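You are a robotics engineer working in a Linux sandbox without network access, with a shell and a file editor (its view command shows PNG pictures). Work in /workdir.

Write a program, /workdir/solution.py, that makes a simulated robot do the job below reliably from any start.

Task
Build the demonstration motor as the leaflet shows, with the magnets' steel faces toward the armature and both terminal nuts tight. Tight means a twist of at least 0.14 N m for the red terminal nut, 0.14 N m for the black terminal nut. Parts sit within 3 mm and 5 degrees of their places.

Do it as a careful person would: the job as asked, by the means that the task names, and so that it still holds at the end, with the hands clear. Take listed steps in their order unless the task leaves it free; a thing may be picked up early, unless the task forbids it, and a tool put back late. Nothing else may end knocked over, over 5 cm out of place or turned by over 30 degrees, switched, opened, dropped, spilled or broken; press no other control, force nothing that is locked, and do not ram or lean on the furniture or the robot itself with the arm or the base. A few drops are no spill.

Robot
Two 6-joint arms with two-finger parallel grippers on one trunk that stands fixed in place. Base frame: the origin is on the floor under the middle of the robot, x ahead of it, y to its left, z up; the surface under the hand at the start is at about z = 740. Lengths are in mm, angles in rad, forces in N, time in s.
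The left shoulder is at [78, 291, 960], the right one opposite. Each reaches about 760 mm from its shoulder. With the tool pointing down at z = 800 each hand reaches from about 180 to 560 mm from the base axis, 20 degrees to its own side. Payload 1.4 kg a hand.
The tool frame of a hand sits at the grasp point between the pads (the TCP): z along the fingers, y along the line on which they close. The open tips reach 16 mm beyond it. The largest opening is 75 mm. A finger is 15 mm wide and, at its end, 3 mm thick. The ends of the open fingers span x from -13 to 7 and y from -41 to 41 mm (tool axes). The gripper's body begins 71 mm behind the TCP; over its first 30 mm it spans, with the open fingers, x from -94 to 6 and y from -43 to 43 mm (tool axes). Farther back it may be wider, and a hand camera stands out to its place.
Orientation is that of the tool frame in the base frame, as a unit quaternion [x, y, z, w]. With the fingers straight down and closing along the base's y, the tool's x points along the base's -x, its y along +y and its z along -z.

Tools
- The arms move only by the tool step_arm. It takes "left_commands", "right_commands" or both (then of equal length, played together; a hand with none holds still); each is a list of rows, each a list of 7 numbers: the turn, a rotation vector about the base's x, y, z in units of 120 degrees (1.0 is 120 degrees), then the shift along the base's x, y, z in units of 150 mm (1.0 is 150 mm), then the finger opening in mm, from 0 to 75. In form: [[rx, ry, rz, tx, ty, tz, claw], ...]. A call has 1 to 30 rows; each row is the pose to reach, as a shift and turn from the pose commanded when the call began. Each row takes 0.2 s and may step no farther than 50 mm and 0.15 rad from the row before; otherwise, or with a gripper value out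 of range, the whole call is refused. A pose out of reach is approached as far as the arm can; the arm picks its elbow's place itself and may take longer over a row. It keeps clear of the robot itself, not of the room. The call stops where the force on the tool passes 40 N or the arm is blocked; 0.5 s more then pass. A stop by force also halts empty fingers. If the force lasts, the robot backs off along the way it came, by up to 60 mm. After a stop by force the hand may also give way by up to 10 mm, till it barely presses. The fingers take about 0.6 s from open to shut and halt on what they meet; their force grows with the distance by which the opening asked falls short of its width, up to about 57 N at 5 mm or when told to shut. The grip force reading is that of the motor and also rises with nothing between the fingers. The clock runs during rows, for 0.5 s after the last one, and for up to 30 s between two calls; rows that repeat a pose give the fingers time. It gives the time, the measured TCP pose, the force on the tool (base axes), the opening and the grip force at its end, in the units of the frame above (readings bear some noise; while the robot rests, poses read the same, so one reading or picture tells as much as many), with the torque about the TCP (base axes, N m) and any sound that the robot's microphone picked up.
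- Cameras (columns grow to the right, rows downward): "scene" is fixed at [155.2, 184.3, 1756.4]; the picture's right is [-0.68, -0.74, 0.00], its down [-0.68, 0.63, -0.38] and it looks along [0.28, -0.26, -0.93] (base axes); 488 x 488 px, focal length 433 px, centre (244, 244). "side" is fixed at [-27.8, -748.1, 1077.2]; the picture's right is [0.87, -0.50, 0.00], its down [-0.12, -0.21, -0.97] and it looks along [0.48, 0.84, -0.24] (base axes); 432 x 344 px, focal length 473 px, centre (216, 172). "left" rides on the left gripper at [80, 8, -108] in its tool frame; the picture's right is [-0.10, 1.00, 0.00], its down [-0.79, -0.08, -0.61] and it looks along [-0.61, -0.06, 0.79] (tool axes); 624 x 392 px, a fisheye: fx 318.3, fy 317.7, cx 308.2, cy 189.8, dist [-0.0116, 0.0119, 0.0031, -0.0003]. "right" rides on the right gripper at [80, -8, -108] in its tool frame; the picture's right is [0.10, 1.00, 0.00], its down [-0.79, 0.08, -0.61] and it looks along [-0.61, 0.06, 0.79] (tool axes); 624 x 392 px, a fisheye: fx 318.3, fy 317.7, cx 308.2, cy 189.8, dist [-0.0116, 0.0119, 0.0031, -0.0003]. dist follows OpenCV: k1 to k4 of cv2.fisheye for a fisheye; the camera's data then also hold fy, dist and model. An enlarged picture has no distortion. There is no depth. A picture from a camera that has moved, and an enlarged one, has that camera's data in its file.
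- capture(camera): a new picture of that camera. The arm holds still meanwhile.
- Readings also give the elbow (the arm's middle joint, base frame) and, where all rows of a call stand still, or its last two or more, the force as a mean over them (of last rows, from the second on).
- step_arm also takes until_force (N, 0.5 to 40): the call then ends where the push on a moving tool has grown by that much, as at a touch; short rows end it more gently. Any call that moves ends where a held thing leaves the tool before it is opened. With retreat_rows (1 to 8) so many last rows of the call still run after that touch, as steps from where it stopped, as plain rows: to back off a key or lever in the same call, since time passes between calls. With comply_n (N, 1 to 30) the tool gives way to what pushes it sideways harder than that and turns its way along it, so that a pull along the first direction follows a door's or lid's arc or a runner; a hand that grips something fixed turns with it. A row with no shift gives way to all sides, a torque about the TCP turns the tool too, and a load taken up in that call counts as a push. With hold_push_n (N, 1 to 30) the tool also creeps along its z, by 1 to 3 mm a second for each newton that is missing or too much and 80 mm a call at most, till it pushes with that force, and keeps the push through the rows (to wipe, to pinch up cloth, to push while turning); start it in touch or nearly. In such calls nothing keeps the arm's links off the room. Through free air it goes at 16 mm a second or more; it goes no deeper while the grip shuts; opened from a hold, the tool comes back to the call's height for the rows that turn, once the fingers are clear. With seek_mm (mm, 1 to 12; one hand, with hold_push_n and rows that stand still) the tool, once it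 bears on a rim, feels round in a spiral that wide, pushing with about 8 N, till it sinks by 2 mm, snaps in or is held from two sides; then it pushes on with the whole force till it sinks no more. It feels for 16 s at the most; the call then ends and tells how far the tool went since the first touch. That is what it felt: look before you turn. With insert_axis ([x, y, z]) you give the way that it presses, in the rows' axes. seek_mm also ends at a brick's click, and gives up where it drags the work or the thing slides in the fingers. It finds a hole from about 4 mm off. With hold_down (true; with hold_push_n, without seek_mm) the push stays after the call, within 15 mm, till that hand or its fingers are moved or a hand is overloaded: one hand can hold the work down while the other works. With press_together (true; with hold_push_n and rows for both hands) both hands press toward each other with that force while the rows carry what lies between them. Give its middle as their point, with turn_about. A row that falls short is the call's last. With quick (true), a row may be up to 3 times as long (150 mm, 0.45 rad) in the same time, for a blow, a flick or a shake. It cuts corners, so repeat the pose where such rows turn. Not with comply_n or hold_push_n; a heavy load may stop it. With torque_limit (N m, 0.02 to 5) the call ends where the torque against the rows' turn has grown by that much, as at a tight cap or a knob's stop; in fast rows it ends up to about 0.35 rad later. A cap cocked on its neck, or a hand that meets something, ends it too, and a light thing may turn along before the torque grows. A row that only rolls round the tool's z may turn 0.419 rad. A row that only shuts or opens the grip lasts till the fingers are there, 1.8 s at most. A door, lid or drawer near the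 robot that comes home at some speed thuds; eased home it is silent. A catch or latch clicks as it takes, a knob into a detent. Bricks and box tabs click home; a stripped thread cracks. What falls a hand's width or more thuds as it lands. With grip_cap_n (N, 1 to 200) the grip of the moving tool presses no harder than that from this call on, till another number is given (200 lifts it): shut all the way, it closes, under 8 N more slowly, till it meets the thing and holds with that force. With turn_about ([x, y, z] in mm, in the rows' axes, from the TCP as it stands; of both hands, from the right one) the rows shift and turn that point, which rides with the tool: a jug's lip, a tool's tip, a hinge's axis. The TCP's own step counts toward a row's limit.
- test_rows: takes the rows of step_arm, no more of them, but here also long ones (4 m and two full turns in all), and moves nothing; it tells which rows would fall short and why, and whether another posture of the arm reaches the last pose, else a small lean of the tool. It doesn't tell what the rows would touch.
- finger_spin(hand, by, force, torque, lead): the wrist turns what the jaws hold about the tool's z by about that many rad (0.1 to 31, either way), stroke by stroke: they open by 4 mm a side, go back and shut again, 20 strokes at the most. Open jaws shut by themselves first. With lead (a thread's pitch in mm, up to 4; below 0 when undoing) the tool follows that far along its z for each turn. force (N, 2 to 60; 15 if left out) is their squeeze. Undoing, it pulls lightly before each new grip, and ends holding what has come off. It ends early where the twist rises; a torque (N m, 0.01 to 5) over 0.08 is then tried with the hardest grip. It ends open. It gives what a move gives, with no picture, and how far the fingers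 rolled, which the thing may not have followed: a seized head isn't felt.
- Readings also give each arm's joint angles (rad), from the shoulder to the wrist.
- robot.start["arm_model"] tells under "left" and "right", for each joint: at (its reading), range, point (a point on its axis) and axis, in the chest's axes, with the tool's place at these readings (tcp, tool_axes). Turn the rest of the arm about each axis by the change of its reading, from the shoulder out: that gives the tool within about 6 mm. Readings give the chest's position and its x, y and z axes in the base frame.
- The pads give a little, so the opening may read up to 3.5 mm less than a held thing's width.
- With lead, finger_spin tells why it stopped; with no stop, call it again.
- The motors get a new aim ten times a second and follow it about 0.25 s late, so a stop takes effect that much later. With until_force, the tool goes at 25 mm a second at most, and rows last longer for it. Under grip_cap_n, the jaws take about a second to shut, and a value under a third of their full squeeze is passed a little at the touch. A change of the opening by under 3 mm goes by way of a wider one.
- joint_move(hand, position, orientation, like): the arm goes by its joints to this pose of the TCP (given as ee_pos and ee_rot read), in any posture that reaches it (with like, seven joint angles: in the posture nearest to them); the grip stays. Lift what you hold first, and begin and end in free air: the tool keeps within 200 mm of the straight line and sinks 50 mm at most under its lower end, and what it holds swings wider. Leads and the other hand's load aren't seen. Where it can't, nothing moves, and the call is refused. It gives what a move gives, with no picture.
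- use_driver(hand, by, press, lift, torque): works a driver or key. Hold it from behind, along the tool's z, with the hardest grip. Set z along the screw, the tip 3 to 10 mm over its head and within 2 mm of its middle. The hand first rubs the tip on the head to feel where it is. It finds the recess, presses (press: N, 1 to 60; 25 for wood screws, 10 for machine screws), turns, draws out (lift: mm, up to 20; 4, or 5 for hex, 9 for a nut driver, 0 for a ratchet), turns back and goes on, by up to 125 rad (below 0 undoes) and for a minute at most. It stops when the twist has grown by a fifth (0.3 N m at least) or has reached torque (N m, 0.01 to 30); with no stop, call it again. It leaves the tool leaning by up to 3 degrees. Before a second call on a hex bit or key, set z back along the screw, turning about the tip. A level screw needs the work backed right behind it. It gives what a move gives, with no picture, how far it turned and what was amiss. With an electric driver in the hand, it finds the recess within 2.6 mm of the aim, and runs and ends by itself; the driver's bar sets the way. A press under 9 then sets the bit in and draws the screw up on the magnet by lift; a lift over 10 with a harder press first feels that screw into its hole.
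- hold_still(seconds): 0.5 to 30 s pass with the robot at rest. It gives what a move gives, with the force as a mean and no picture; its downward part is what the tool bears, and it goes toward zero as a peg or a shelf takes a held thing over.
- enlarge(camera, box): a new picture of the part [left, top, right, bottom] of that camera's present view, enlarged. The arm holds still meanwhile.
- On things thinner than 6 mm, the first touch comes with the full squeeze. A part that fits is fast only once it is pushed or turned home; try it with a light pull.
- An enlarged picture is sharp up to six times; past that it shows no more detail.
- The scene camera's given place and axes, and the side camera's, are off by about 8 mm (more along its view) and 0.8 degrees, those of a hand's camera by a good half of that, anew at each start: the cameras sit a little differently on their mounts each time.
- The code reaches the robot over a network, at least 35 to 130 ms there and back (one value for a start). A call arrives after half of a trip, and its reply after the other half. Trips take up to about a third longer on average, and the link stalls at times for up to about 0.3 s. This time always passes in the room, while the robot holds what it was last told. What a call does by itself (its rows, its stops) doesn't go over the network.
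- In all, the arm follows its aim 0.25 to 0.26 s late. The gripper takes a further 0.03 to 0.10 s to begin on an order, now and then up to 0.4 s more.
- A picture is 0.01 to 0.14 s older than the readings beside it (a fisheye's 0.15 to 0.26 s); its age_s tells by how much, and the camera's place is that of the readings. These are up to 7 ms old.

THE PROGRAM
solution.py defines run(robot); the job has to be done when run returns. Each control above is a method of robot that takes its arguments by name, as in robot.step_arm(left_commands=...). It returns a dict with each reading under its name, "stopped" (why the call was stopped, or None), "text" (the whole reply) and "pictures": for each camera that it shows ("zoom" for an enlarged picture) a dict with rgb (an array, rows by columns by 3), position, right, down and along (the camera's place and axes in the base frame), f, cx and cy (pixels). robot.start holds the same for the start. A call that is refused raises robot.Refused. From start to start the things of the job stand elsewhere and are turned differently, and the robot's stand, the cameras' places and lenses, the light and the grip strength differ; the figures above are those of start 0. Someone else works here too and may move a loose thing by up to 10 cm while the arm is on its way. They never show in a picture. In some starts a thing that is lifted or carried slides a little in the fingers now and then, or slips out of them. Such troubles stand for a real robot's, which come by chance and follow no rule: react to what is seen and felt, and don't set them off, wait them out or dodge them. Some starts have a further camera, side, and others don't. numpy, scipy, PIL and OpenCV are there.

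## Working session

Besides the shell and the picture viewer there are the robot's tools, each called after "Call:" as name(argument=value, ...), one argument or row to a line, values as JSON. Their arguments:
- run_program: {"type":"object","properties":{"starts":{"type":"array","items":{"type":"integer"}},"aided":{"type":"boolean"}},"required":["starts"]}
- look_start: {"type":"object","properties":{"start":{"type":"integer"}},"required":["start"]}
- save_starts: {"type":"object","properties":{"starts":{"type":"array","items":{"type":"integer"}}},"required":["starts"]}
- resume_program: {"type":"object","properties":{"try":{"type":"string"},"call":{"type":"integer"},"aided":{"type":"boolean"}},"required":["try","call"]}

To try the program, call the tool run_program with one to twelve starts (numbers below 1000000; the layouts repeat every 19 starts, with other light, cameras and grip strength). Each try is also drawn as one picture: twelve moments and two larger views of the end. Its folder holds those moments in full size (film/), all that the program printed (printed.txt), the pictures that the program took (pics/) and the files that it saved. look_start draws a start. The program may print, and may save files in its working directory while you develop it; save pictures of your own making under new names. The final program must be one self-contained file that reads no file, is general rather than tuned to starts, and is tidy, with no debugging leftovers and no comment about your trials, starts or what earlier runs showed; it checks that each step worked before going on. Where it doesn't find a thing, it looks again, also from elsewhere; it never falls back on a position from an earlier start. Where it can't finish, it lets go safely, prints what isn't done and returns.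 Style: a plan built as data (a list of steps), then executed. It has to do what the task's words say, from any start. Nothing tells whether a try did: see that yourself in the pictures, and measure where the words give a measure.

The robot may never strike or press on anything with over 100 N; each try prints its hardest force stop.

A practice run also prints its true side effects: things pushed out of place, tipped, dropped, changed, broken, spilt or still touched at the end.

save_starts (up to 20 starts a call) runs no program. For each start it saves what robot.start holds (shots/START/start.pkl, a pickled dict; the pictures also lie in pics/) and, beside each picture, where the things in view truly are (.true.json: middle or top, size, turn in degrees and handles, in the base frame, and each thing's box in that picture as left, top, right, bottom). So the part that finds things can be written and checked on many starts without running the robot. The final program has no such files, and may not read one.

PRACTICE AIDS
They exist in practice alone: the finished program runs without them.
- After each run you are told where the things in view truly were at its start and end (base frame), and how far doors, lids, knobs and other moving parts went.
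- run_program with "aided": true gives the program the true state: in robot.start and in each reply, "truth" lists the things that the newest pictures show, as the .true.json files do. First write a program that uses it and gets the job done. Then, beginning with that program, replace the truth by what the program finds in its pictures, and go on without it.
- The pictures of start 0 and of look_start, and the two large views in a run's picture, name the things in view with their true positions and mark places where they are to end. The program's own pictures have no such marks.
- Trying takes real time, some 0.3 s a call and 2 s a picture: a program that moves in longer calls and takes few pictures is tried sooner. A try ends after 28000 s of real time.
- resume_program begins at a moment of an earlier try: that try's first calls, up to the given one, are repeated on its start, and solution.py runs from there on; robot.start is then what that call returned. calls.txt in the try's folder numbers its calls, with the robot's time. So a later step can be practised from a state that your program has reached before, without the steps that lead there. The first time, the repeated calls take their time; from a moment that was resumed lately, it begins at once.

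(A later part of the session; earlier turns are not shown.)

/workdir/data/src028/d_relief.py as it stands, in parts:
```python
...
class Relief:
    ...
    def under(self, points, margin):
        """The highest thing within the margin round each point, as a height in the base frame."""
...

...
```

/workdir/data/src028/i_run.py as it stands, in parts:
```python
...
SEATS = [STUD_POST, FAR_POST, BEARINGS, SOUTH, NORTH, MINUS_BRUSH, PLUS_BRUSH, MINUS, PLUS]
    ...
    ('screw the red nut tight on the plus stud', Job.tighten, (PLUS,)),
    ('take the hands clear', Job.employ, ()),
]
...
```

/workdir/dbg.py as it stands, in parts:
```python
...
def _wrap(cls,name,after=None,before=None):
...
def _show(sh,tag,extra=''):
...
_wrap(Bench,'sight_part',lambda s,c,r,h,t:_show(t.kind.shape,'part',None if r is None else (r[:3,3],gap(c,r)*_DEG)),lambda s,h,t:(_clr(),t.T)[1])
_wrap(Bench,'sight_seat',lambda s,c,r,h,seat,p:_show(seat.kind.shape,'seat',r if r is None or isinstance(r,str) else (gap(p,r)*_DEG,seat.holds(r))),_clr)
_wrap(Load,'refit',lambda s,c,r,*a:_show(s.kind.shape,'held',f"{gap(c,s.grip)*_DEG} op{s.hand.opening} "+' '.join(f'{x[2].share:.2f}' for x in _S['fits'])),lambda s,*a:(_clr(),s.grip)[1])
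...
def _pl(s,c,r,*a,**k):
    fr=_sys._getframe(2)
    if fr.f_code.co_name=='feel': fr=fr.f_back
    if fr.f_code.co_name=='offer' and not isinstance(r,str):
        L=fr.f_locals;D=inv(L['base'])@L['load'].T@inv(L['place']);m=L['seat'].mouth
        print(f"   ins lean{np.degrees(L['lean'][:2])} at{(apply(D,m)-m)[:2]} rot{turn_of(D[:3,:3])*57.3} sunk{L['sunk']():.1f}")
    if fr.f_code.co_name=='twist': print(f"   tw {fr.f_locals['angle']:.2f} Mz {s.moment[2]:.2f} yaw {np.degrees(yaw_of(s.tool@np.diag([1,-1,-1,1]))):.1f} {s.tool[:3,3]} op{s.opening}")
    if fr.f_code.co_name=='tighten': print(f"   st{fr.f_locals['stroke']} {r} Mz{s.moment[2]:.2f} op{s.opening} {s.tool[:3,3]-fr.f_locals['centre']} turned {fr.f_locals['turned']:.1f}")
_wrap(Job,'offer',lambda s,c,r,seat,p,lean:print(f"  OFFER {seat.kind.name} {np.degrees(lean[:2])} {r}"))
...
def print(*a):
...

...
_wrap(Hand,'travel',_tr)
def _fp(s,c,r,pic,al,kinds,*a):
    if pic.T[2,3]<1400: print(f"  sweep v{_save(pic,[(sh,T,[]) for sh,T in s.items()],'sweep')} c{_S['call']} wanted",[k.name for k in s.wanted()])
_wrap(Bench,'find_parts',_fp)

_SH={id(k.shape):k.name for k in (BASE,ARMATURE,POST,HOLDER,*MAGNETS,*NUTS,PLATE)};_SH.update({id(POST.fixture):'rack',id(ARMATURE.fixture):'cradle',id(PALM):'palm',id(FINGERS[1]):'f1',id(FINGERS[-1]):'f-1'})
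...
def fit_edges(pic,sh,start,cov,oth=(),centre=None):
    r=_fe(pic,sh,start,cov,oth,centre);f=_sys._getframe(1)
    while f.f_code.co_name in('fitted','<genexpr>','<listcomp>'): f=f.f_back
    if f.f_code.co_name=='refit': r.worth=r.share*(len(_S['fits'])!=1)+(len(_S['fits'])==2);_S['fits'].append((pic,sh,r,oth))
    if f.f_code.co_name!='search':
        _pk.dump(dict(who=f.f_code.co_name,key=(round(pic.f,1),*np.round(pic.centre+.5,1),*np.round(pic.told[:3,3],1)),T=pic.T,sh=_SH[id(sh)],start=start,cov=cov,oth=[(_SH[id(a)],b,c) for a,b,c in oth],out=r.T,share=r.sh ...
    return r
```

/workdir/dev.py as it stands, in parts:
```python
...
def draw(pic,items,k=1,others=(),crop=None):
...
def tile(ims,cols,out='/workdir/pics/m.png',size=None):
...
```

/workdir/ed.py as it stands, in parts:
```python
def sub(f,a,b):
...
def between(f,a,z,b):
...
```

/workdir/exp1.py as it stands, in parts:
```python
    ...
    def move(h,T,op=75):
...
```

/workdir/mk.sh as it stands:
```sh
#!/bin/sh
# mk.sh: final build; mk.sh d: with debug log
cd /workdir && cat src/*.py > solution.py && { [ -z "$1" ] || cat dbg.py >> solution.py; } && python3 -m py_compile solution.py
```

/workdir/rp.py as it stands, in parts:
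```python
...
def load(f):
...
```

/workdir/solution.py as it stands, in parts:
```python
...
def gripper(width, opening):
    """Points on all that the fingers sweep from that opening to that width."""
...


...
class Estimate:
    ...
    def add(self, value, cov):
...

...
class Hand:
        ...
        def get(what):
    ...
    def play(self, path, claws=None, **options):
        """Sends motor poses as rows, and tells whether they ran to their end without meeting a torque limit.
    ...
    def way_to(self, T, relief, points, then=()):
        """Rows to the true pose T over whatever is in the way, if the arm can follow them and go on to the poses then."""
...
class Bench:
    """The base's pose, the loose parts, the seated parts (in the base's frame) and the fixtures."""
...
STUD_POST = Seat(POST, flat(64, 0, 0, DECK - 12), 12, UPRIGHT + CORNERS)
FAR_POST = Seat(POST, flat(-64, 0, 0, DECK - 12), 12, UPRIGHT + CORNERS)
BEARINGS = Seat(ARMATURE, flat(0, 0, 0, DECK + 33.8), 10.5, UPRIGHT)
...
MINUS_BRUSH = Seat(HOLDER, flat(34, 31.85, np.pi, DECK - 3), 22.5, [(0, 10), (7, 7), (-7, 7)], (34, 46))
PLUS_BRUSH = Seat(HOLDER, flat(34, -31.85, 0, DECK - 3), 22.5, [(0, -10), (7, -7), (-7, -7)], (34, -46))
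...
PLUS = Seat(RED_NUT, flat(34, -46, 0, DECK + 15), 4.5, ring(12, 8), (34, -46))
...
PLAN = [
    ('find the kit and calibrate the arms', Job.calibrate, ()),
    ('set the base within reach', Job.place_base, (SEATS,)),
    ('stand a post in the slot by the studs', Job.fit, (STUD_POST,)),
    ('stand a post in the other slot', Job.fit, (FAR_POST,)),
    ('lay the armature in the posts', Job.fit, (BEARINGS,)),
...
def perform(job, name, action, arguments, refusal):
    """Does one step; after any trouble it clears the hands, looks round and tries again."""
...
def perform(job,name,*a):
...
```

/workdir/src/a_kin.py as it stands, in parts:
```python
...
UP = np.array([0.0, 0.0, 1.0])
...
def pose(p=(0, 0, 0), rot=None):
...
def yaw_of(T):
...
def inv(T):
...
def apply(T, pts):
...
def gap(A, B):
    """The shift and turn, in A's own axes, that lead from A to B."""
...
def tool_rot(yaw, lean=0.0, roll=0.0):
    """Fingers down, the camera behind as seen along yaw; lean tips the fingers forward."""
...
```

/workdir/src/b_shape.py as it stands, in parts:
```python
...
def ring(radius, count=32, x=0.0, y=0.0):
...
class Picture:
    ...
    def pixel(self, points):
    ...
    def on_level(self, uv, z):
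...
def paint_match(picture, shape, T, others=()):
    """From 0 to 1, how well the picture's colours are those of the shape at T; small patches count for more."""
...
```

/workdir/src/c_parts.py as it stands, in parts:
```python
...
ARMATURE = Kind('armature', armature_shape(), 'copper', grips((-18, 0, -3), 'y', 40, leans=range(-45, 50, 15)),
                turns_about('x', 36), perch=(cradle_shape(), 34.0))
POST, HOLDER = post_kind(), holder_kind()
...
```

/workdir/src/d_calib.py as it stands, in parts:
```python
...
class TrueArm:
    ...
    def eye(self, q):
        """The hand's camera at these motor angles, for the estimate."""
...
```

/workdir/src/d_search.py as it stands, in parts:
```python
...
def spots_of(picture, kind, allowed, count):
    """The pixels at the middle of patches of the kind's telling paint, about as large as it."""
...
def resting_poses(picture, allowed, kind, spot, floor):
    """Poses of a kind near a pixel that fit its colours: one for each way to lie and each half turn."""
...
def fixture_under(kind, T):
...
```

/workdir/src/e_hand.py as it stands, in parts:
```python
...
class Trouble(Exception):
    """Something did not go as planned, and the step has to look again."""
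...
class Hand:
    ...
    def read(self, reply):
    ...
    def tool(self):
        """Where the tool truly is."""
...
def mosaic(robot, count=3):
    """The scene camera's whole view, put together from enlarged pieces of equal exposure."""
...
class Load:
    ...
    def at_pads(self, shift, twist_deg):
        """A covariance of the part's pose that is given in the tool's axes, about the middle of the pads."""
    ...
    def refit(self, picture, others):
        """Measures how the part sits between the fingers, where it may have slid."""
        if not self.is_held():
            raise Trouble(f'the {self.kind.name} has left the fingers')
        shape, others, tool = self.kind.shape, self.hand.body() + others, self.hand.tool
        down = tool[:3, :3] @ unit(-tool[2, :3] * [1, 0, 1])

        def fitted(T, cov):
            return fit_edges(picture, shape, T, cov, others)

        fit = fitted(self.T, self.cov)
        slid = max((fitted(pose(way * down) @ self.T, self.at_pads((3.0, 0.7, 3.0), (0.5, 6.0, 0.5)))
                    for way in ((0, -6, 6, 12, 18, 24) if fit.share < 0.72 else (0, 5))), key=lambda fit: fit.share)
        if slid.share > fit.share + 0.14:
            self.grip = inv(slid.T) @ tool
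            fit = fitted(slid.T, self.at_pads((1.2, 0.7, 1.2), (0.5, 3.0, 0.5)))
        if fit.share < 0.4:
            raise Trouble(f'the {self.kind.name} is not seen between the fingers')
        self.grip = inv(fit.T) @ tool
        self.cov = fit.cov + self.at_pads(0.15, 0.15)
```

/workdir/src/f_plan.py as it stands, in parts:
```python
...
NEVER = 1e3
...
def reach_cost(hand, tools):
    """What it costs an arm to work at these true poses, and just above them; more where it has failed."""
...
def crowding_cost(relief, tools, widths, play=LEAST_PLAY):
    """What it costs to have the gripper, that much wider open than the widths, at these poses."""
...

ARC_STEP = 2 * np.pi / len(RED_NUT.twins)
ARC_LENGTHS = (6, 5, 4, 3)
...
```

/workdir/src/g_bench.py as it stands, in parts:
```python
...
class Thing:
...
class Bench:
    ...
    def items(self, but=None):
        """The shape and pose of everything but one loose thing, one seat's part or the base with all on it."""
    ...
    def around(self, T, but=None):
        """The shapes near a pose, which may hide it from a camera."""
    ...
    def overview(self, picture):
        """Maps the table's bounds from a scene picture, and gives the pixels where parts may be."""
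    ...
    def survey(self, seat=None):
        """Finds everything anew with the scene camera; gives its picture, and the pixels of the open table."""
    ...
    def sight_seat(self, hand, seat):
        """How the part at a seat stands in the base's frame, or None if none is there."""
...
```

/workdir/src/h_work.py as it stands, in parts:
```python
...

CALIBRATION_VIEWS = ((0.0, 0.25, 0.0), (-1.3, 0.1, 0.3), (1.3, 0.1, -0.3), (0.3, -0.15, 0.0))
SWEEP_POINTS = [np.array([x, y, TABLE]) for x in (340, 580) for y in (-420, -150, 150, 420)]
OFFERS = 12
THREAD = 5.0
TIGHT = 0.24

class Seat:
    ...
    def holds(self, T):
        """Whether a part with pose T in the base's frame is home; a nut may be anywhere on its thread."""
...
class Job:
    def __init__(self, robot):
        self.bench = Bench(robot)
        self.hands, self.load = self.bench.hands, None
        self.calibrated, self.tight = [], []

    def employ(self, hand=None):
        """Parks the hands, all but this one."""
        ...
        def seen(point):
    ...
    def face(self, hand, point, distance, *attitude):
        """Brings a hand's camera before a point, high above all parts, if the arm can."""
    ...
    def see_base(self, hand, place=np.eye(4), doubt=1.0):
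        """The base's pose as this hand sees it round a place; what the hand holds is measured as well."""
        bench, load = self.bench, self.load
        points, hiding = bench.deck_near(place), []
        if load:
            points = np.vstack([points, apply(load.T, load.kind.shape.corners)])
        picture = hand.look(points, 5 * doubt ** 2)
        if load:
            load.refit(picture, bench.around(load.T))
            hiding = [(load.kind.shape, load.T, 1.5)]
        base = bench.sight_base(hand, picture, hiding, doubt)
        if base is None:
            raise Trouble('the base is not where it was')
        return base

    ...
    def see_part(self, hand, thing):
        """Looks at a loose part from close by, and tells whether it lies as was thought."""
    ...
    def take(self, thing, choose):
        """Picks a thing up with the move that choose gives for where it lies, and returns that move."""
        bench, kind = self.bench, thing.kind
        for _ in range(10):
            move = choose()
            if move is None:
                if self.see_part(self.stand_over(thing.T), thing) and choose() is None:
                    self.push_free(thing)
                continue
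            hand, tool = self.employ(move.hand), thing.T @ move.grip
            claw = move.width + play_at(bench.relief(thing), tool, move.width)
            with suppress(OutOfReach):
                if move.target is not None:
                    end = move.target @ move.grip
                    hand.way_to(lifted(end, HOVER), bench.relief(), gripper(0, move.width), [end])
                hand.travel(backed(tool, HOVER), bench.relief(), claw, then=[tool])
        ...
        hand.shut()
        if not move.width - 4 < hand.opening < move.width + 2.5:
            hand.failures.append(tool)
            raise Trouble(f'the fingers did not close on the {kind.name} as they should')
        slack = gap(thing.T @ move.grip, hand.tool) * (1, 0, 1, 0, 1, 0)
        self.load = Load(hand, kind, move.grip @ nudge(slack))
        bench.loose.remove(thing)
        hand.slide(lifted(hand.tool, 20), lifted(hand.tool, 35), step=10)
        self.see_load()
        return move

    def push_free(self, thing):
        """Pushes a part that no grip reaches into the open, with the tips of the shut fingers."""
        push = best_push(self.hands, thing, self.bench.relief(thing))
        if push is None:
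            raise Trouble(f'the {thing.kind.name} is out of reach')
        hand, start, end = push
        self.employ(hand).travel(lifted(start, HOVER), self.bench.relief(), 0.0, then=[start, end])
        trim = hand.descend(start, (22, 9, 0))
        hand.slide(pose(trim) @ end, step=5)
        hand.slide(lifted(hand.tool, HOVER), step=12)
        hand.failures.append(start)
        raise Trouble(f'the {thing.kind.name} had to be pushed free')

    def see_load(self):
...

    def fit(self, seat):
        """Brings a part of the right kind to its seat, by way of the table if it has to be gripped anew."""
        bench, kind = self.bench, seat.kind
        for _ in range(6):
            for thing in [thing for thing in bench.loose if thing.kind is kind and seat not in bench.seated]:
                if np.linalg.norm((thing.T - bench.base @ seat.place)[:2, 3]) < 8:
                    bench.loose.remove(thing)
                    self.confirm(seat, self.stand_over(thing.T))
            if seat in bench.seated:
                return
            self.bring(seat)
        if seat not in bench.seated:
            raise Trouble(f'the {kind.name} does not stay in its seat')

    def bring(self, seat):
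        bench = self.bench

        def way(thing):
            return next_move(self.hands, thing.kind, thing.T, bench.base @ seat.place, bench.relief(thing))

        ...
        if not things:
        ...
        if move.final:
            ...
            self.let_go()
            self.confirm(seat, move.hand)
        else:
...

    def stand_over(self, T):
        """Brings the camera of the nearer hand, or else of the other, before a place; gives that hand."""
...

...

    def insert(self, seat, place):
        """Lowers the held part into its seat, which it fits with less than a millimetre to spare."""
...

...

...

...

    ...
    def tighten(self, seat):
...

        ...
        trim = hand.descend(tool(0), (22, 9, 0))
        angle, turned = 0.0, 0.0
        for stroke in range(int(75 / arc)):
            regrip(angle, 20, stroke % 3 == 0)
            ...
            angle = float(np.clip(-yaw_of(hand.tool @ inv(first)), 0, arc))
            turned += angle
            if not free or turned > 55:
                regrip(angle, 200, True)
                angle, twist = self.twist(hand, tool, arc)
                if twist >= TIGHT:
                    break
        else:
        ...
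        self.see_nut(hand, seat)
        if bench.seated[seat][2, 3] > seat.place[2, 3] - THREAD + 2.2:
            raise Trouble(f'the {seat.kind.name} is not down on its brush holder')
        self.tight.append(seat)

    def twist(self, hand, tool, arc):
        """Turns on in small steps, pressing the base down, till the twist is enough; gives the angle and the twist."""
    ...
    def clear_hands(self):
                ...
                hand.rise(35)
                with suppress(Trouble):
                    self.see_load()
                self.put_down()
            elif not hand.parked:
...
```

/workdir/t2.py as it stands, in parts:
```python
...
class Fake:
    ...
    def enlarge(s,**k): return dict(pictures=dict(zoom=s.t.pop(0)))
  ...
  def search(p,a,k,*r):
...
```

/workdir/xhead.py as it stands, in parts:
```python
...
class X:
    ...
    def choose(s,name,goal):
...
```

```bash
cd /workdir; python3 - <<'E'
from ed import *
sub('f_plan.py','''ARC_STEP = 2''','''def best_push(hands, thing, bench):
    """The best stroke of the shut fingertips to push a part into the open: hand, start and end; None if there is none."""
    points, relief = apply(thing.T, thing.kind.shape.p[::2]), bench.relief(thing)
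    middle, low = points.mean(0), points[:, 2].min()
    strokes, costs = [], []
    for way in np.c_[ring(1, 24), np.zeros(24)]:
        ahead, aside = (points - middle) @ way, (points - middle) @ np.cross(UP, way)
        stuck = np.mean([relief.under(points + s * way, 1) > points[:, 2] + 3 for s in (8, 16, 24, 32, 40)])
        crowded = (relief.under(points + 40 * way, 14) > low + 3).mean()
        for lane in np.linspace(0.7 * aside.min(), 0.7 * aside.max(), 5):
            start = middle + lane * np.cross(UP, way) + (ahead[np.abs(aside - lane) < 8].min(initial=0) - 12) * way
            for yaw in np.arctan2(way[1], way[0]) + np.arange(4) * np.pi / 2:
                strokes.append([pose(np.r_[start[:2] + s * way[:2], low + 19], tool_rot(yaw)) for s in range(0, 50, 12)])
                costs.append(20 * stuck + 3 * crowded + abs(lane) / 10)
    strokes = np.array(strokes)
    costs = costs + crowding_cost(relief, strokes, 0.0, 0.0).max(1) + crowding_cost(bench.relief(), strokes[:, 0], 0.0, 0.0)
    costs = costs + np.array([reach_cost(hand, strokes).max(1) for hand in hands])
    h, n = np.unravel_index(costs.argmin(), costs.shape)
    return (hands[h], strokes[n, 0], strokes[n, -1]) if costs.min() < NEVER else None


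ARC_STEP = 2''')
sub('h_work.py','best_push(self.hands, thing, self.bench.relief(thing))','best_push(self.hands, thing, self.bench)')
sub('e_hand.py','''        """Measures how the part sits between the fingers, where it may have slid."""''','''        """Measures how the part sits between the fingers, where it may have slid; tells whether it is seen."""''')
between('e_hand.py','        if fit.share < 0.4','',"""        if fit.share > 0.4:
            self.grip, self.cov = inv(fit.T) @ tool, fit.cov + self.at_pads(0.15, 0.15)
        return fit.share > 0.4
""")
sub('e_hand.py','''            self.grip = inv(slid.T) @ tool
''','')
sub('h_work.py','''        if load:
            load.refit(picture, bench.around(load.T))
            hiding''','''        if load:
            if not load.refit(picture, bench.around(load.T)):
                raise Trouble(f'the {load.kind.name} is not seen between the fingers')
            hiding''')
sub('h_work.py','''                with suppress(Trouble):
                    self.see_load()
''','''                self.see_load()
''')
between('h_work.py','    def fit(','    def bring','''    def fit(self, seat):
        """Brings a part of the right kind to its seat, by way of the table if it has to be gripped anew."""
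        bench, kind = self.bench, seat.kind
        for thing in [thing for thing in bench.loose if thing.kind is kind]:
            if seat not in bench.seated and np.linalg.norm((thing.T - bench.base @ seat.place)[:2, 3]) < 8:
                bench.loose.remove(thing)
                self.confirm([seat])
        for _ in range(5):
            if seat not in bench.seated:
                self.bring(seat)
        if seat not in bench.seated:
            raise Trouble(f'the {kind.name} does not stay in its seat')

''')
sub('h_work.py','self.confirm(seat, move.hand)','self.confirm([seat], move.hand)')
between('h_work.py','    def stand_over','    def insert','''    def stand_over(self, T, *attitude):
        """Brings the camera of the nearer hand, or else of the other, before a place; gives that hand or None."""
        for hand in sorted(self.hands, key=lambda hand: np.linalg.norm(hand.chain.foot - T[:3, 3])):
            with suppress(OutOfReach):
                if self.face(self.employ(hand), T[:3, 3], 230, *attitude):
                    return hand
        return None

    def confirm(self, seats, hand=None):
        """Looks, from several sides if need be, whether these parts are home; one that is not counts as loose."""
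        bench, votes, astray = self.bench, dict.fromkeys(seats, 0), {}
        for attitude in ([None] if hand else []) + list(VIEWS):
            if votes and attitude:
                hand = self.stand_over(bench.base @ (seats[0].place if len(seats) == 1 else np.eye(4)), *attitude)
            for seat in list(votes) if hand else []:
                T = bench.sight_seat(hand, seat)
                if T is not None and seat.holds(T):
                    votes[seat] += 1
                elif T is not None:
                    votes[seat] -= 1
                    astray[seat] = Thing(seat.kind, bench.base @ T)
                if votes[seat] > 0:
                    bench.seated.setdefault(seat, seat.place)
                    del votes[seat]
        for seat in votes:
            bench.seated.pop(seat, None)
            if seat not in astray:
                raise Trouble(f'the {seat.kind.name} is not in its seat')
            bench.loose.append(astray[seat])

    def inspect(self, seats):
        """Looks whether these parts are all still home, and puts back any that is not."""
        self.confirm([seat for seat in seats if seat in self.bench.seated])
        for seat in seats:
            self.fit(seat)

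''')
sub('h_work.py','''                if self.see_part(self.stand_over(thing.T), thing) and choose() is None:
                    self.push_free(thing)''','''                hand = self.stand_over(thing.T)
                if not hand or (self.see_part(hand, thing) and choose() is None):
                    self.push_free(thing)''')
s=open('src/h_work.py').read().replace('CALIBRATION_VIEWS','VIEWS');open('src/h_work.py','w').write(s)
sub('i_run.py',"""    ('take the hands clear'""","""    ('see that the loose-fitting parts are still home', Job.inspect, (SEATS[:5],)),
    ('take the hands clear'""")
# nut: count turns
sub('h_work.py',"self.calibrated, self.tight = [], []","self.calibrated, self.turned = [], {}")
sub('h_work.py',"        angle, turned = 0.0, 0.0\n","        angle, turned = 0.0, self.turned.setdefault(seat, [])\n")
sub('h_work.py',"""            turned += angle
            if not free or turned > 55:""","""            turned.append(angle)
            if not free or sum(turned) > 1.5 * RUN_DOWN:""")
sub('h_work.py',"""                angle, twist = self.twist(hand, tool, arc)
""","""                angle, twist = self.twist(hand, tool, arc)
                turned.append(angle)
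""")
sub('h_work.py',"""        if bench.seated[seat][2, 3] > seat.place[2, 3] - THREAD + 2.2:
            raise Trouble(f'the {seat.kind.name} is not down on its brush holder')
        self.tight.append(seat)
""","""        if sum(turned) < 0.8 * RUN_DOWN and (seat.place - bench.seated[seat])[2, 3] < 0.7 * THREAD:
            hand.failures.append(tool(angle))
            raise Trouble(f'the {seat.kind.name} is not down on its brush holder')
""")
sub('h_work.py',"THREAD = 5.0\n","THREAD, PITCH = 4.8, 0.8\nRUN_DOWN = 2 * np.pi * THREAD / PITCH\n")
sub('dbg.py',"turned {fr.f_locals['turned']:.1f}","turned {sum(fr.f_locals['turned']):.1f}")
sub('dbg.py',"lambda s,c,r,h,seat,p:_show(seat.kind.shape,'seat',r if r is None or isinstance(r,str) else (gap(p,r)*_DEG,seat.holds(r)))","lambda s,c,r,h,seat:_show(seat.kind.shape,'seat',r if r is None or isinstance(r,str) else (seat.kind.name[:5],gap(seat.place,r)*_DEG,seat.holds(r),[round(x[2].worth,2) for x in _S['fits'] if x[1] is seat.kind.shape]))")
sub('dbg.py',"r.worth=r.share*(len(_S['fits'])!=1)+(len(_S['fits'])==2);","r.worth=r.share+(cov[3,3]+cov[4,4]+cov[5,5]<.005)*(1+len(_S['fits']));")
sub('dbg.py',"('fitted','<genexpr>','<listcomp>')","('fitted','close_fit','<genexpr>','<listcomp>')")
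sub('dbg.py',"f.f_code.co_name!='search'","f.f_code.co_name not in('search','free_fit')")
sub('dbg.py',"_wrap(Bench,'find_parts',_fp)","_wrap(Bench,'find_parts',_fp)\n_wrap(Job,'push_free',None,lambda s,t:print(' push_free',t.kind.name))")
sub('dbg.py',"def _fp(s,c,r,pic,al,kinds,*a):","def _fp(s,c,r,pic,al,kinds,*a,**k):")
E
grep -n "turned\|self.tight" src/h_work.py; ./mk.sh d; cat t6.py | head -40
```

```text
41:            turned_by = 0.0 if self.kind in NUTS else abs(yaw_of(D))
42:            if np.linalg.norm(shift) < 2.3 and max(tipped_by, turned_by) < np.radians(4.5):
51:        self.calibrated, self.turned = [], {}
425:        angle, turned = 0.0, self.turned.setdefault(seat, [])
430:            turned.append(angle)
431:            if not free or sum(turned) > 1.5 * RUN_DOWN:
434:                turned.append(angle)
443:        if sum(turned) < 0.8 * RUN_DOWN and (seat.place - bench.seated[seat])[2, 3] < 0.7 * THREAD:
exec(open('/workdir/t2.py').read().split("if __name__")[0])
def truebench(n):
    b,d=bench(n);p=mosaic(b.robot);b.overview(p)
    for t in d['truth']:
        k=K.get(t['name']);T=flat(*t['centre'][:2],np.radians(t['yaw']))
        if k is BASE: b.base=T
        elif k:
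            if k.perch: T=T@k.perch[0];b.fixtures.append(fixture_under(k,T))
            if t['tilt']>45: T=T@pose((0,7,0))@k.rests[1]
            b.loose.append(Thing(k,T))
        elif 'plate' in t['name']: b.fixtures.append((PLATE.shape,T))
    return b
if __name__=='__main__':
 for n in map(int,sys.argv[1:]):
    b=truebench(n);t0=time.time();c0=building_costs(b,SEATS,b.base[None])[0];r=best_drag(b,SEATS);out=f'{n} base {b.base[0,3]:.0f},{b.base[1,3]:.0f},{np.degrees(yaw_of(b.base)):.0f} cost {c0:.1f} t{time.time()-t0:.0f}'
    if r:
        m,bl=r;out+=f' -> {m.hand.name[0]} {m.target[0,3]:.0f},{m.target[1,3]:.0f},{np.degrees(yaw_of(m.target)):.0f} {[t.kind.name for t in bl]}';b.base=m.target
        for t in bl: t.T=resting_places(t.kind,b.relief(t),t.kind.rests[:1],[0])[0]
    out+=' |'
    for s in SEATS:
        for _ in range(4):
            ms=[(next_move(b.hands,s.kind,t.T,b.base@s.place,b.relief(t)),t) for t in b.loose if t.kind is s.kind]
            ms=[x for x in ms if x[0]]
            if not ms: out+=' NONE';break
            m,t=min(ms,key=lambda x:x[0].cost);out+=f' {m.hand.name[0]}{m.cost:.1f}'+('' if m.final else '>')
            if m.final: b.loose.remove(t);break
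            t.T=m.target
        if s.kind in NUTS:
            a=arc_costs(b.hands,b.base[None],s,b.relief(),b.base);h,_,l,k=np.unravel_index(a.argmin(),a.shape);out+=f'(arc {"lr"[h]}{ARC_LENGTHS[l]} {a.min():.1f})'
        b.seated[s]=s.place
    print(out,f't{time.time()-t0:.0f}',flush=True)
```

```bash
cd /workdir; (python3 t6.py 20 21 22 23 24 25 26 27 28 29 > /tmp/a.txt 2>&1 &  python3 t6.py 30 31 32 33 34 35 36 37 38 > /tmp/b.txt 2>&1; wait); cat /tmp/a.txt /tmp/b.txt | cut -c1-220; tail -12 t2.py
```

```text
20 base 482,-54,-1 cost 2022.6 t4 -> r 340,-60,19 [] | l0.2 l0.0 l0.0 l1.2 r1.2 r0.4 r0.4 r0.4(arc r6 0.4) r0.4(arc r6 0.4) t4
21 base 514,-84,89 cost 2024.0 t4 -> r 340,0,69 ['brush holder'] | l0.0 l0.0 l0.1 r1.2 r2.4 r0.4 l0.4 r0.4(arc r6 0.4) r0.4(arc l6 0.4) t5
22 base 499,-150,30 cost 2025.8 t4 -> r 340,-60,50 [] | l0.0 l0.2 l0.2 r0.6 r3.0 r3.1> r0.4 r5.4> r0.4 r2.0(arc r6 0.4) r7.1> r2.4(arc r6 0.4) t8
23 base 480,28,-12 cost 4020.3 t4 -> l 340,-30,28 [] | l0.1 l0.0 l0.0 r6.0> r0.6 r2.4 r0.4 r3.1> r0.4 r1.1(arc r6 0.4) r0.4(arc r6 0.4) t6
24 base 373,-17,10 cost 11.2 t3 | l0.2 l0.0 l0.2 r3.8 r1.2 r0.5 l5.6> r0.6 r0.5(arc l6 0.4) r0.4(arc r6 0.4) t6
25 base 461,-85,13 cost 2021.1 t3 -> r 370,-60,33 [] | l0.2 l0.2 l0.1 r1.2 r4.7> r1.2 r3.1> r0.4 r3.1> r0.4 r0.4(arc r6 0.4) r1.3(arc r6 0.4) t7
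26 base 398,-11,4 cost 15.5 t4 -> l 370,-60,24 [] | l0.2 l0.2 l0.3 r0.7 r1.2 r4.0> r0.4 r4.2> r0.4 r0.4(arc r6 0.4) r0.4(arc r6 0.4) t7
27 base 413,-43,81 cost 2020.0 t4 -> r 340,-30,41 [] | l0.0 l0.0 l0.0 r1.9 r1.2 r2.0 l3.3> r0.4 r0.4(arc r6 0.4) r2.8(arc r6 0.4) t6
28 base 394,-55,-162 cost 12.7 t4 -> r 340,0,-142 [] | l0.2 l0.3 l0.4 r3.5 r0.6 r0.4 r6.0> r0.4 r1.4(arc l6 0.6) r0.4(arc r5 0.6) t5
29 base 357,109,10 cost 14.9 t4 | l0.0 l0.0 l0.0 r3.7> l1.2 l2.7 r4.2> l1.5 r3.7> l0.4 l0.6(arc l6 0.4) r0.9(arc l6 0.4) t7
30 base 429,23,-62 cost 2021.7 t4 -> l 340,120,-102 [] | l0.0 l0.0 l0.0 r8.5> l0.7 r0.7 l0.4 l4.7> r0.4 r0.4(arc l6 0.4) r0.4(arc l5 0.6) t6
31 base 375,-62,-24 cost 14.1 t3 -> r 340,-60,16 [] | l0.2 l0.2 l0.2 r4.7> l1.2 r1.2 r0.6 r2.4 r1.1(arc r6 0.4) r0.4(arc r6 0.4) t5
32 base 502,43,-107 cost 2025.6 t3 -> l 340,30,-147 [] | l0.2 l0.2 l0.2 r1.2 r6.9> r2.0 r0.7 r5.4> r0.4 l2.8(arc l6 0.4) r0.4(arc r6 0.4) t6
33 base 461,32,67 cost 2023.4 t4 -> l 340,30,167 [] | l0.0 l0.0 l0.1 r1.3 r5.0> l0.6 l3.1> l0.4 r5.9> r0.4 r0.4(arc l6 0.4) r0.5(arc r5 0.8) t7
34 base 542,-58,-132 cost 2032.5 t4 -> r 340,-30,-72 ['blue magnet'] | l0.0 l0.0 l0.0 l0.7 r5.0> l0.6 l1.5 l3.3> l0.4 r0.4(arc r6 0.4) r0.4(arc l6 0.5) t7
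35 base 499,-24,-98 cost 2025.9 t4 -> r 340,30,-138 ['black nut'] | l0.0 l0.0 l0.0 r1.2 r1.2 r3.7> r0.4 r3.7> r0.4 r0.4(arc l6 0.4) r0.4(arc r5 0.6) t7
36 base 397,-19,26 cost 9.4 t3 | l0.2 l0.0 l0.0 l1.4 r0.6 r0.5 r1.9 r1.2(arc l5 0.6) r2.0(arc r5 0.9) t4
37 base 542,89,73 cost 2029.1 t4 -> l 340,-30,33 ['brush holder'] | l0.0 l0.0 l0.0 r3.8 r2.6 l2.9> r0.4 r3.7> r0.4 r0.4(arc r6 0.4) l0.4(arc r6 0.4) t8
38 base 561,96,-69 cost 5025.4 t5 -> l 340,60,-129 ['red magnet'] | l0.0 l0.0 l0.0 r1.4 r1.2 r0.4 r4.2> r0.4 r2.0(arc l6 0.4) r0.4(arc r5 0.8) t7
        for f in fits:
            c=apply(f.T,k.shape.middle);ok=False
            for i,t in enumerate(tr):
                e=np.degrees(wrap(yaw_of(f.T)-np.radians(t['yaw'])))
                if np.linalg.norm(c-t['centre'])<(8 if k is BASE else 3.5) and (f.T[2,2]>.9)!=(t['centre'][2]==750) and ('nut' in k.name or abs(e)<10 or (k is POST and abs(e)>170)):
                    ok=True
                    if i not in [g[0] for g in good]: good.append((i,f.worth))
            if not ok: bad=max(bad,f.worth)
        out.append(k.name[:5]+k.name[-1]+' '+','.join(f'{w*100:.0f}' for _,w in good)+f'/{bad*100:.0f}'+('!!' if k is not PLATE and (len(good)<len(tr) or min(w for _,w in good)<max(bad,SURE)) else ''))
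    print(n,' | '.join(out),len(b.loose),len(b.fixtures),round(time.time()-t0))
    ims.append(cv2.resize(b.relief().height[::-1,::-1],None,fx=.28,fy=.28,interpolation=cv2.INTER_AREA)[...,None].repeat(3,2).astype(float).__pow__(.5).__mul__(16).clip(0,255).astype(np.uint8))
  tile(ims[:12],3)
```

```bash
cd /workdir; (python3 t2.py 20 21 22 23 24 25 26 27 28 29 > /tmp/a.txt 2>&1 &  python3 t2.py 30 31 32 33 34 35 36 37 38 > /tmp/b.txt 2>&1; wait); cat /tmp/a.txt /tmp/b.txt | cut -c1-200
cat > drop.py <<'E'

# practice harness: lets go of parts on the way to their seats, to exercise the recovery
_rng=None;_dropped=set();_ins=Job.insert;_trav=Hand.travel
def _insert(s,seat,place):
    global _rng
    if _rng is None: _rng=np.random.default_rng(int(abs(s.bench.robot.start['left_ee_pos'][0])*10)+DROPSEED)
    if seat not in _dropped:
        _dropped.add(seat)
        if _rng.random()<DROPP:
            def tr(h,T,relief,claw=None,load=None,then=()):
                Hand.travel=_trav
                rows=h.way_to(T,relief,np.vstack([gripper(0,h.opening),load]),then);k=int(_rng.integers(1,len(rows)))
                print(f' TESTDROP {seat.kind.name} row {k}/{len(rows)} at',rows[k][:3,3],'c',_S['call'])
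                rows=(rows+rows[-1:]*3)[:k+3];h.play(rows,[0]*k+[h.opening+8]*3)
                raise Trouble('let go for practice')
            Hand.travel=tr
    try: return _ins(s,seat,place)
    finally: Hand.travel=_trav
Job.insert=_insert
_ss=Bench.survey
def _s2(s,*a):
    r=_ss(s,*a);t=s.robot.enlarge(camera='scene',box=[0,0,488,488]).get('truth') if _dropped and a and a[0] else None
    if t: print('  truth',[(x['centre'],x['yaw'],x['tilt']) for x in t if a[0].kind.name.split()[-1] in x['name'] and (a[0].kind.name.split()[0] in x['name'])])
    return r
Bench.survey=_s2
def run(robot):
    job=Job(robot)
    for name,action,arguments in PLAN:
        if arguments and arguments[0] is BEARINGS and not (STUD_POST in job.bench.seated and FAR_POST in job.bench.seated): continue
        if action is Job.tighten and (MINUS_BRUSH,PLUS_BRUSH)[arguments[0] is PLUS] not in job.bench.seated: continue
        if action is Job.inspect: arguments=([s for s in SEATS if s in job.bench.seated],)
        if not perform(job,name,Job.fit if action is Job.tighten else action,arguments,robot.Refused):
            print('FAILED',name);perform(job,'let go',Job.clear_hands,(),robot.Refused)
            if job.bench.base is None: return
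ATTEMPTS=4;DROPP=.55;DROPSEED=0
E
./mk.sh d; cat drop.py >> solution.py; python3 -m py_compile solution.py
```

```text
20 basee 90/37 9 4 14
21 basee 91/37 9 4 14
22 basee 87/39 9 4 15
23 basee 87/36 9 4 12
24 basee 83/36 9 4 12
25 basee 77/34 9 4 13
26 basee 86/38 9 4 14
27 basee 85/38 9 4 13
28 basee 84/37 9 4 14
29 basee 83/34 9 4 10
30 basee 86/37 8 3 14
31 basee 86/38 8 4 14
32 basee 83/36 9 4 15
33 basee 82/37 9 4 15
34 basee 81/35 9 4 14
35 basee 72/30 9 4 14
36 basee 84/37 9 4 13
37 basee 83/33 9 4 12
38 basee 86/37 9 4 14
```

```bash
cd /workdir; sed -n 1,22p t2.py | cut -c1-200; cat > r10.py <<'E'
exec(open('/workdir/t2.py').read().split("if __name__")[0])
b,d=bench(30);p,al=b.survey()
print([(t.kind.name,t.T[:3,3].round()) for t in b.loose],[(t['name'],t['centre']) for t in d['truth'] if 'post' in t['name']])
for f in search(p,al,POST,[],b.floor,5)[:8]: print(f.T[:3,3].round(),f.T[2,2].round(1),round(f.worth,2),round(f.share,2))
c=p.pixel(np.array([t['centre'] for t in d['truth'] if 'post' in t['name']])).mean(0).astype(int)
im=draw(p,b.items(),3)[(c[1]-90)*3:(c[1]+90)*3,(c[0]-120)*3:(c[0]+120)*3];tile([im],1)
E
python3 r10.py
```

```text
exec(open('/workdir/dev.py').read())
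S,cams=pickle.load(open('/workdir/data/colours.pkl','rb'))
K={'motor base':BASE,'armature':ARMATURE,'bearing post':POST,'red field magnet':RED_MAGNET,'blue field magnet':BLUE_MAGNET,'brush holder':HOLDER,'red terminal nut':RED_NUT,'black terminal nut':BLACK_N
class Fake:
    def __init__(s,d): s.start=d['start'];s.t=list(d['tiles'])
    def enlarge(s,**k): return dict(pictures=dict(zoom=s.t.pop(0)))
def bench(n,true_cam=True):
    d=pickle.load(open(f'/workdir/data/scene{n}.pkl','rb'));b=Bench(Fake(d))
    for H in b.hands: H.q=H.arm.angles(pose(H.chain.foot+[126,H.side*32,-25],tool_rot(H.side*1.55)))
    if true_cam: b.estimate.value[-1]=cams[n]
    return b,d
if __name__=='__main__':
  _s=search;LOG=[]
  def search(p,a,k,*r):
    global PIC;PIC=p;f=_s(p,a,k,*r);LOG.append((k,f));return f
  ims=[]
  for n in map(int,sys.argv[1:]):
    b,d=bench(n);t0=time.time();LOG.clear();b.survey();out=[]
    for k,fits in LOG:
        tr=[t for t in d['truth'] if K.get(t['name']) is k];good=[];bad=0
        for f in fits:
            c=apply(f.T,k.shape.middle);ok=False
[('post', array([470., 330., 744.])), ('post', array([470., 270., 744.])), ('red magnet', array([ 392., -145.,  740.])), ('blue magnet', array([ 738., -256.,  740.])), ('brush holder', array([578., -16., 740.])), ('brush holder', array([521., 183., 740.])), ('red nut', array([ 309., -155.,  740.])), ('black nut', array([ 538., -254.,  740.]))] [('bearing post', [470.0, 330.0, 771.0]), ('bearing post', [470.0, 270.0, 771.0])]
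[470. 330. 744.] 1.0 0.86 0.89
[470. 270. 744.] 1.0 0.76 0.78
[495. 331. 753.] -0.0 0.42 0.62
[438. 331. 753.] -0.0 0.4 0.61
[513. 269. 753.] -0.0 0.38 0.56
[438. 269. 753.] -0.0 0.38 0.57
[562.  -7. 744.] 1.0 0.22 0.4
[517. 194. 740.] 1.0 0.19 0.41
```

View /workdir/pics/m.png

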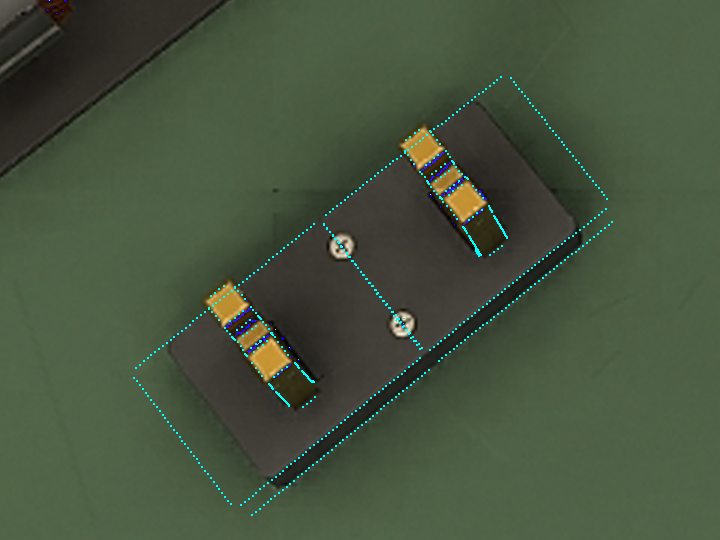

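```bash
cd /workdir; cat > r10.py <<'E'
exec(open('/workdir/t2.py').read().split("if __name__")[0])
for n in map(int,sys.argv[1:]):
    b,d=bench(n);p=mosaic(b.robot);al=b.overview(p)
    tr=[t for t in d['truth'] if 'arma' in t['name']][0]
    print(n,tr['centre'],tr['yaw'],[(f.T[:3,3].round().tolist(),round(np.degrees(yaw_of(f.T))),round(f.worth,2),round(f.share,2)) for f in search(p,al,ARMATURE,[],b.floor,4)[:3]])
    if n==30:
        for s in spots_of(p,ARMATURE,al,4): print(p.on_level(s,774).round(),[(round(sc),T[:3,3].round().tolist(),round(np.degrees(yaw_of(T))),round(paint_match(p,*fixture_under(ARMATURE,T),[(ARMATURE.shape,T,1.)]),2)) for sc,T in resting_poses(p,al,ARMATURE,s,740)])
E
python3 r10.py 30 20 21 22 23 24 25 26 27
```

```text
30 [590.0, 315.0, 774.0] -90.0 [([590.0, 315.0, 774.0], -90, np.float64(0.66), 0.74), ([586.0, 292.0, 774.0], 90, np.float64(0.19), 0.36), ([480.0, 7.0, 760.0], -58, np.float64(0.09), 0.2)]
[[457.   1. 774.]] [(135, [478.0, -3.0, 760.0], 144, np.float64(0.11)), (-34, [479.0, 8.0, 760.0], -57, np.float64(0.11)), (154, [473.0, -1.0, 774.0], 153, np.float64(0.09)), (-59, [452.0, 17.0, 774.0], -47, np.float64(0.0))]
[[409.  68. 774.]] [(-17, [434.0, 61.0, 760.0], -22, np.float64(0.09)), (-105, [427.0, 65.0, 760.0], 160, np.float64(0.1)), (-25, [431.0, 62.0, 774.0], -14, np.float64(0.07)), (-53, [447.0, 53.0, 774.0], 143, np.float64(0.03))]
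[[589. 301. 774.]] [(1288, [594.0, 314.0, 760.0], -91, np.float64(0.9)), (488, [588.0, 319.0, 760.0], 96, np.float64(0.86)), (1215, [592.0, 314.0, 774.0], -87, np.float64(0.88)), (734, [586.0, 284.0, 774.0], 90, np.float64(0.68))]
[[379.  -7. 774.]] [(-101, [396.0, 8.0, 760.0], 91, np.float64(0.1)), (-152, [419.0, -28.0, 760.0], -83, np.float64(0.1)), (-51, [400.0, 21.0, 774.0], 119, np.float64(0.0)), (-30, [437.0, 4.0, 774.0], -23, np.float64(0.03))]
20 [590.0, 215.0, 774.0] -90.0 [([590.0, 215.0, 774.0], -90, np.float64(0.7), 0.79), ([593.0, 182.0, 774.0], 100, np.float64(0.17), 0.29)]
21 [590.0, 165.0, 774.0] -90.0 [([590.0, 165.0, 774.0], -90, np.float64(0.7), 0.77), ([596.0, 126.0, 774.0], 103, np.float64(0.17), 0.28)]
22 [590.0, 115.0, 774.0] -90.0 [([590.0, 115.0, 774.0], -90, np.float64(0.77), 0.85), ([589.0, 92.0, 774.0], 90, np.float64(0.27), 0.47), ([531.0, -102.0, 760.0], -105, np.float64(0.07), 0.16)]
23 [590.0, 215.0, 774.0] -90.0 [([590.0, 215.0, 774.0], -90, np.float64(0.65), 0.76), ([599.0, 178.0, 774.0], 103, np.float64(0.17), 0.31), ([475.0, -337.0, 774.0], -96, np.float64(0.06), 0.13)]
24 [590.0, 215.0, 774.0] -90.0 [([590.0, 215.0, 774.0], -90, np.float64(0.58), 0.69), ([579.0, 179.0, 774.0], 76, np.float64(0.16), 0.31), ([375.0, 19.0, 760.0], 41, np.float64(0.04), 0.11)]
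25 [590.0, 165.0, 774.0] -90.0 [([590.0, 165.0, 774.0], -89, np.float64(0.69), 0.77), ([586.0, 127.0, 774.0], 90, np.float64(0.16), 0.27), ([490.0, -33.0, 760.0], -166, np.float64(0.06), 0.14)]
26 [640.0, 165.0, 774.0] -90.0 [([640.0, 165.0, 774.0], -90, np.float64(0.6), 0.67), ([632.0, 129.0, 774.0], 65, np.float64(0.15), 0.25)]
27 [590.0, 215.0, 774.0] -90.0 [([590.0, 215.0, 774.0], -90, np.float64(0.68), 0.75), ([589.0, 169.0, 774.0], 73, np.float64(0.11), 0.25)]
```

```bash
cd /workdir; wc -l src/*.py; cat mk.sh; cat drop.py; ls | head -80
```

```text
   163 src/a_kin.py
   379 src/b_shape.py
   206 src/c_parts.py
   127 src/d_calib.py
    38 src/d_relief.py
   224 src/d_search.py
   284 src/e_hand.py
   217 src/f_plan.py
   210 src/g_bench.py
   487 src/h_work.py
    60 src/i_run.py
  2395 total
#!/bin/sh
# mk.sh: final build; mk.sh d: with debug log
cd /workdir && cat src/*.py > solution.py && { [ -z "$1" ] || cat dbg.py >> solution.py; } && python3 -m py_compile solution.py

# practice harness: lets go of parts on the way to their seats, to exercise the recovery
_rng=None;_dropped=set();_ins=Job.insert;_trav=Hand.travel
def _insert(s,seat,place):
    global _rng
    if _rng is None: _rng=np.random.default_rng(int(abs(s.bench.robot.start['left_ee_pos'][0])*10)+DROPSEED)
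    if seat not in _dropped:
        _dropped.add(seat)
        if _rng.random()<DROPP:
            def tr(h,T,relief,claw=None,load=None,then=()):
                Hand.travel=_trav
                rows=h.way_to(T,relief,np.vstack([gripper(0,h.opening),load]),then);k=int(_rng.integers(1,len(rows)))
                print(f' TESTDROP {seat.kind.name} row {k}/{len(rows)} at',rows[k][:3,3],'c',_S['call'])
                rows=(rows+rows[-1:]*3)[:k+3];h.play(rows,[0]*k+[h.opening+8]*3)
                raise Trouble('let go for practice')
            Hand.travel=tr
    try: return _ins(s,seat,place)
    finally: Hand.travel=_trav
Job.insert=_insert
_ss=Bench.survey
def _s2(s,*a):
    r=_ss(s,*a);t=s.robot.enlarge(camera='scene',box=[0,0,488,488]).get('truth') if _dropped and a and a[0] else None
    if t: print('  truth',[(x['centre'],x['yaw'],x['tilt']) for x in t if a[0].kind.name.split()[-1] in x['name'] and (a[0].kind.name.split()[0] in x['name'])])
    return r
Bench.survey=_s2
def run(robot):
    job=Job(robot)
    for name,action,arguments in PLAN:
        if arguments and arguments[0] is BEARINGS and not (STUD_POST in job.bench.seated and FAR_POST in job.bench.seated): continue
        if action is Job.tighten and (MINUS_BRUSH,PLUS_BRUSH)[arguments[0] is PLUS] not in job.bench.seated: continue
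        if action is Job.inspect: arguments=([s for s in SEATS if s in job.bench.seated],)
        if not perform(job,name,Job.fit if action is Job.tighten else action,arguments,robot.Refused):
            print('FAILED',name);perform(job,'let go',Job.clear_hands,(),robot.Refused)
            if job.bench.base is None: return
ATTEMPTS=4;DROPP=.55;DROPSEED=0
__pycache__
an4.py
an7.py
cal.pkl
cal1.py
cal2.py
cal3.py
cal4.py
cal5.py
cal7.pkl
data
dbg.py
dev.py
drop.py
ed.py
exp1.py
exp2.py
exp3.py
exp4.py
exp7.py
exphead.py
fing.py
fing2.py
ft.py
geo.py
lay.py
lg.sh
mk.sh
mont.py
parts1.py
pics
r1.py
r10.py
r2.py
r3.py
r4.py
r5.py
r6.py
r7.py
r8.py
r9.py
rect.py
replay.py
rp.py
runs
shots
solution.py
src
start0
t1.py
t10.py
t11.py
t12.py
t13.py
t2.out
t2.py
t3.py
t4.py
t5.py
t6.py
t7.py
t8.py
t8b.py
t9.py
vm.py
x5.py
x6.py
x7.py
x8.py
xa.py
xhead.py
xr.py
```

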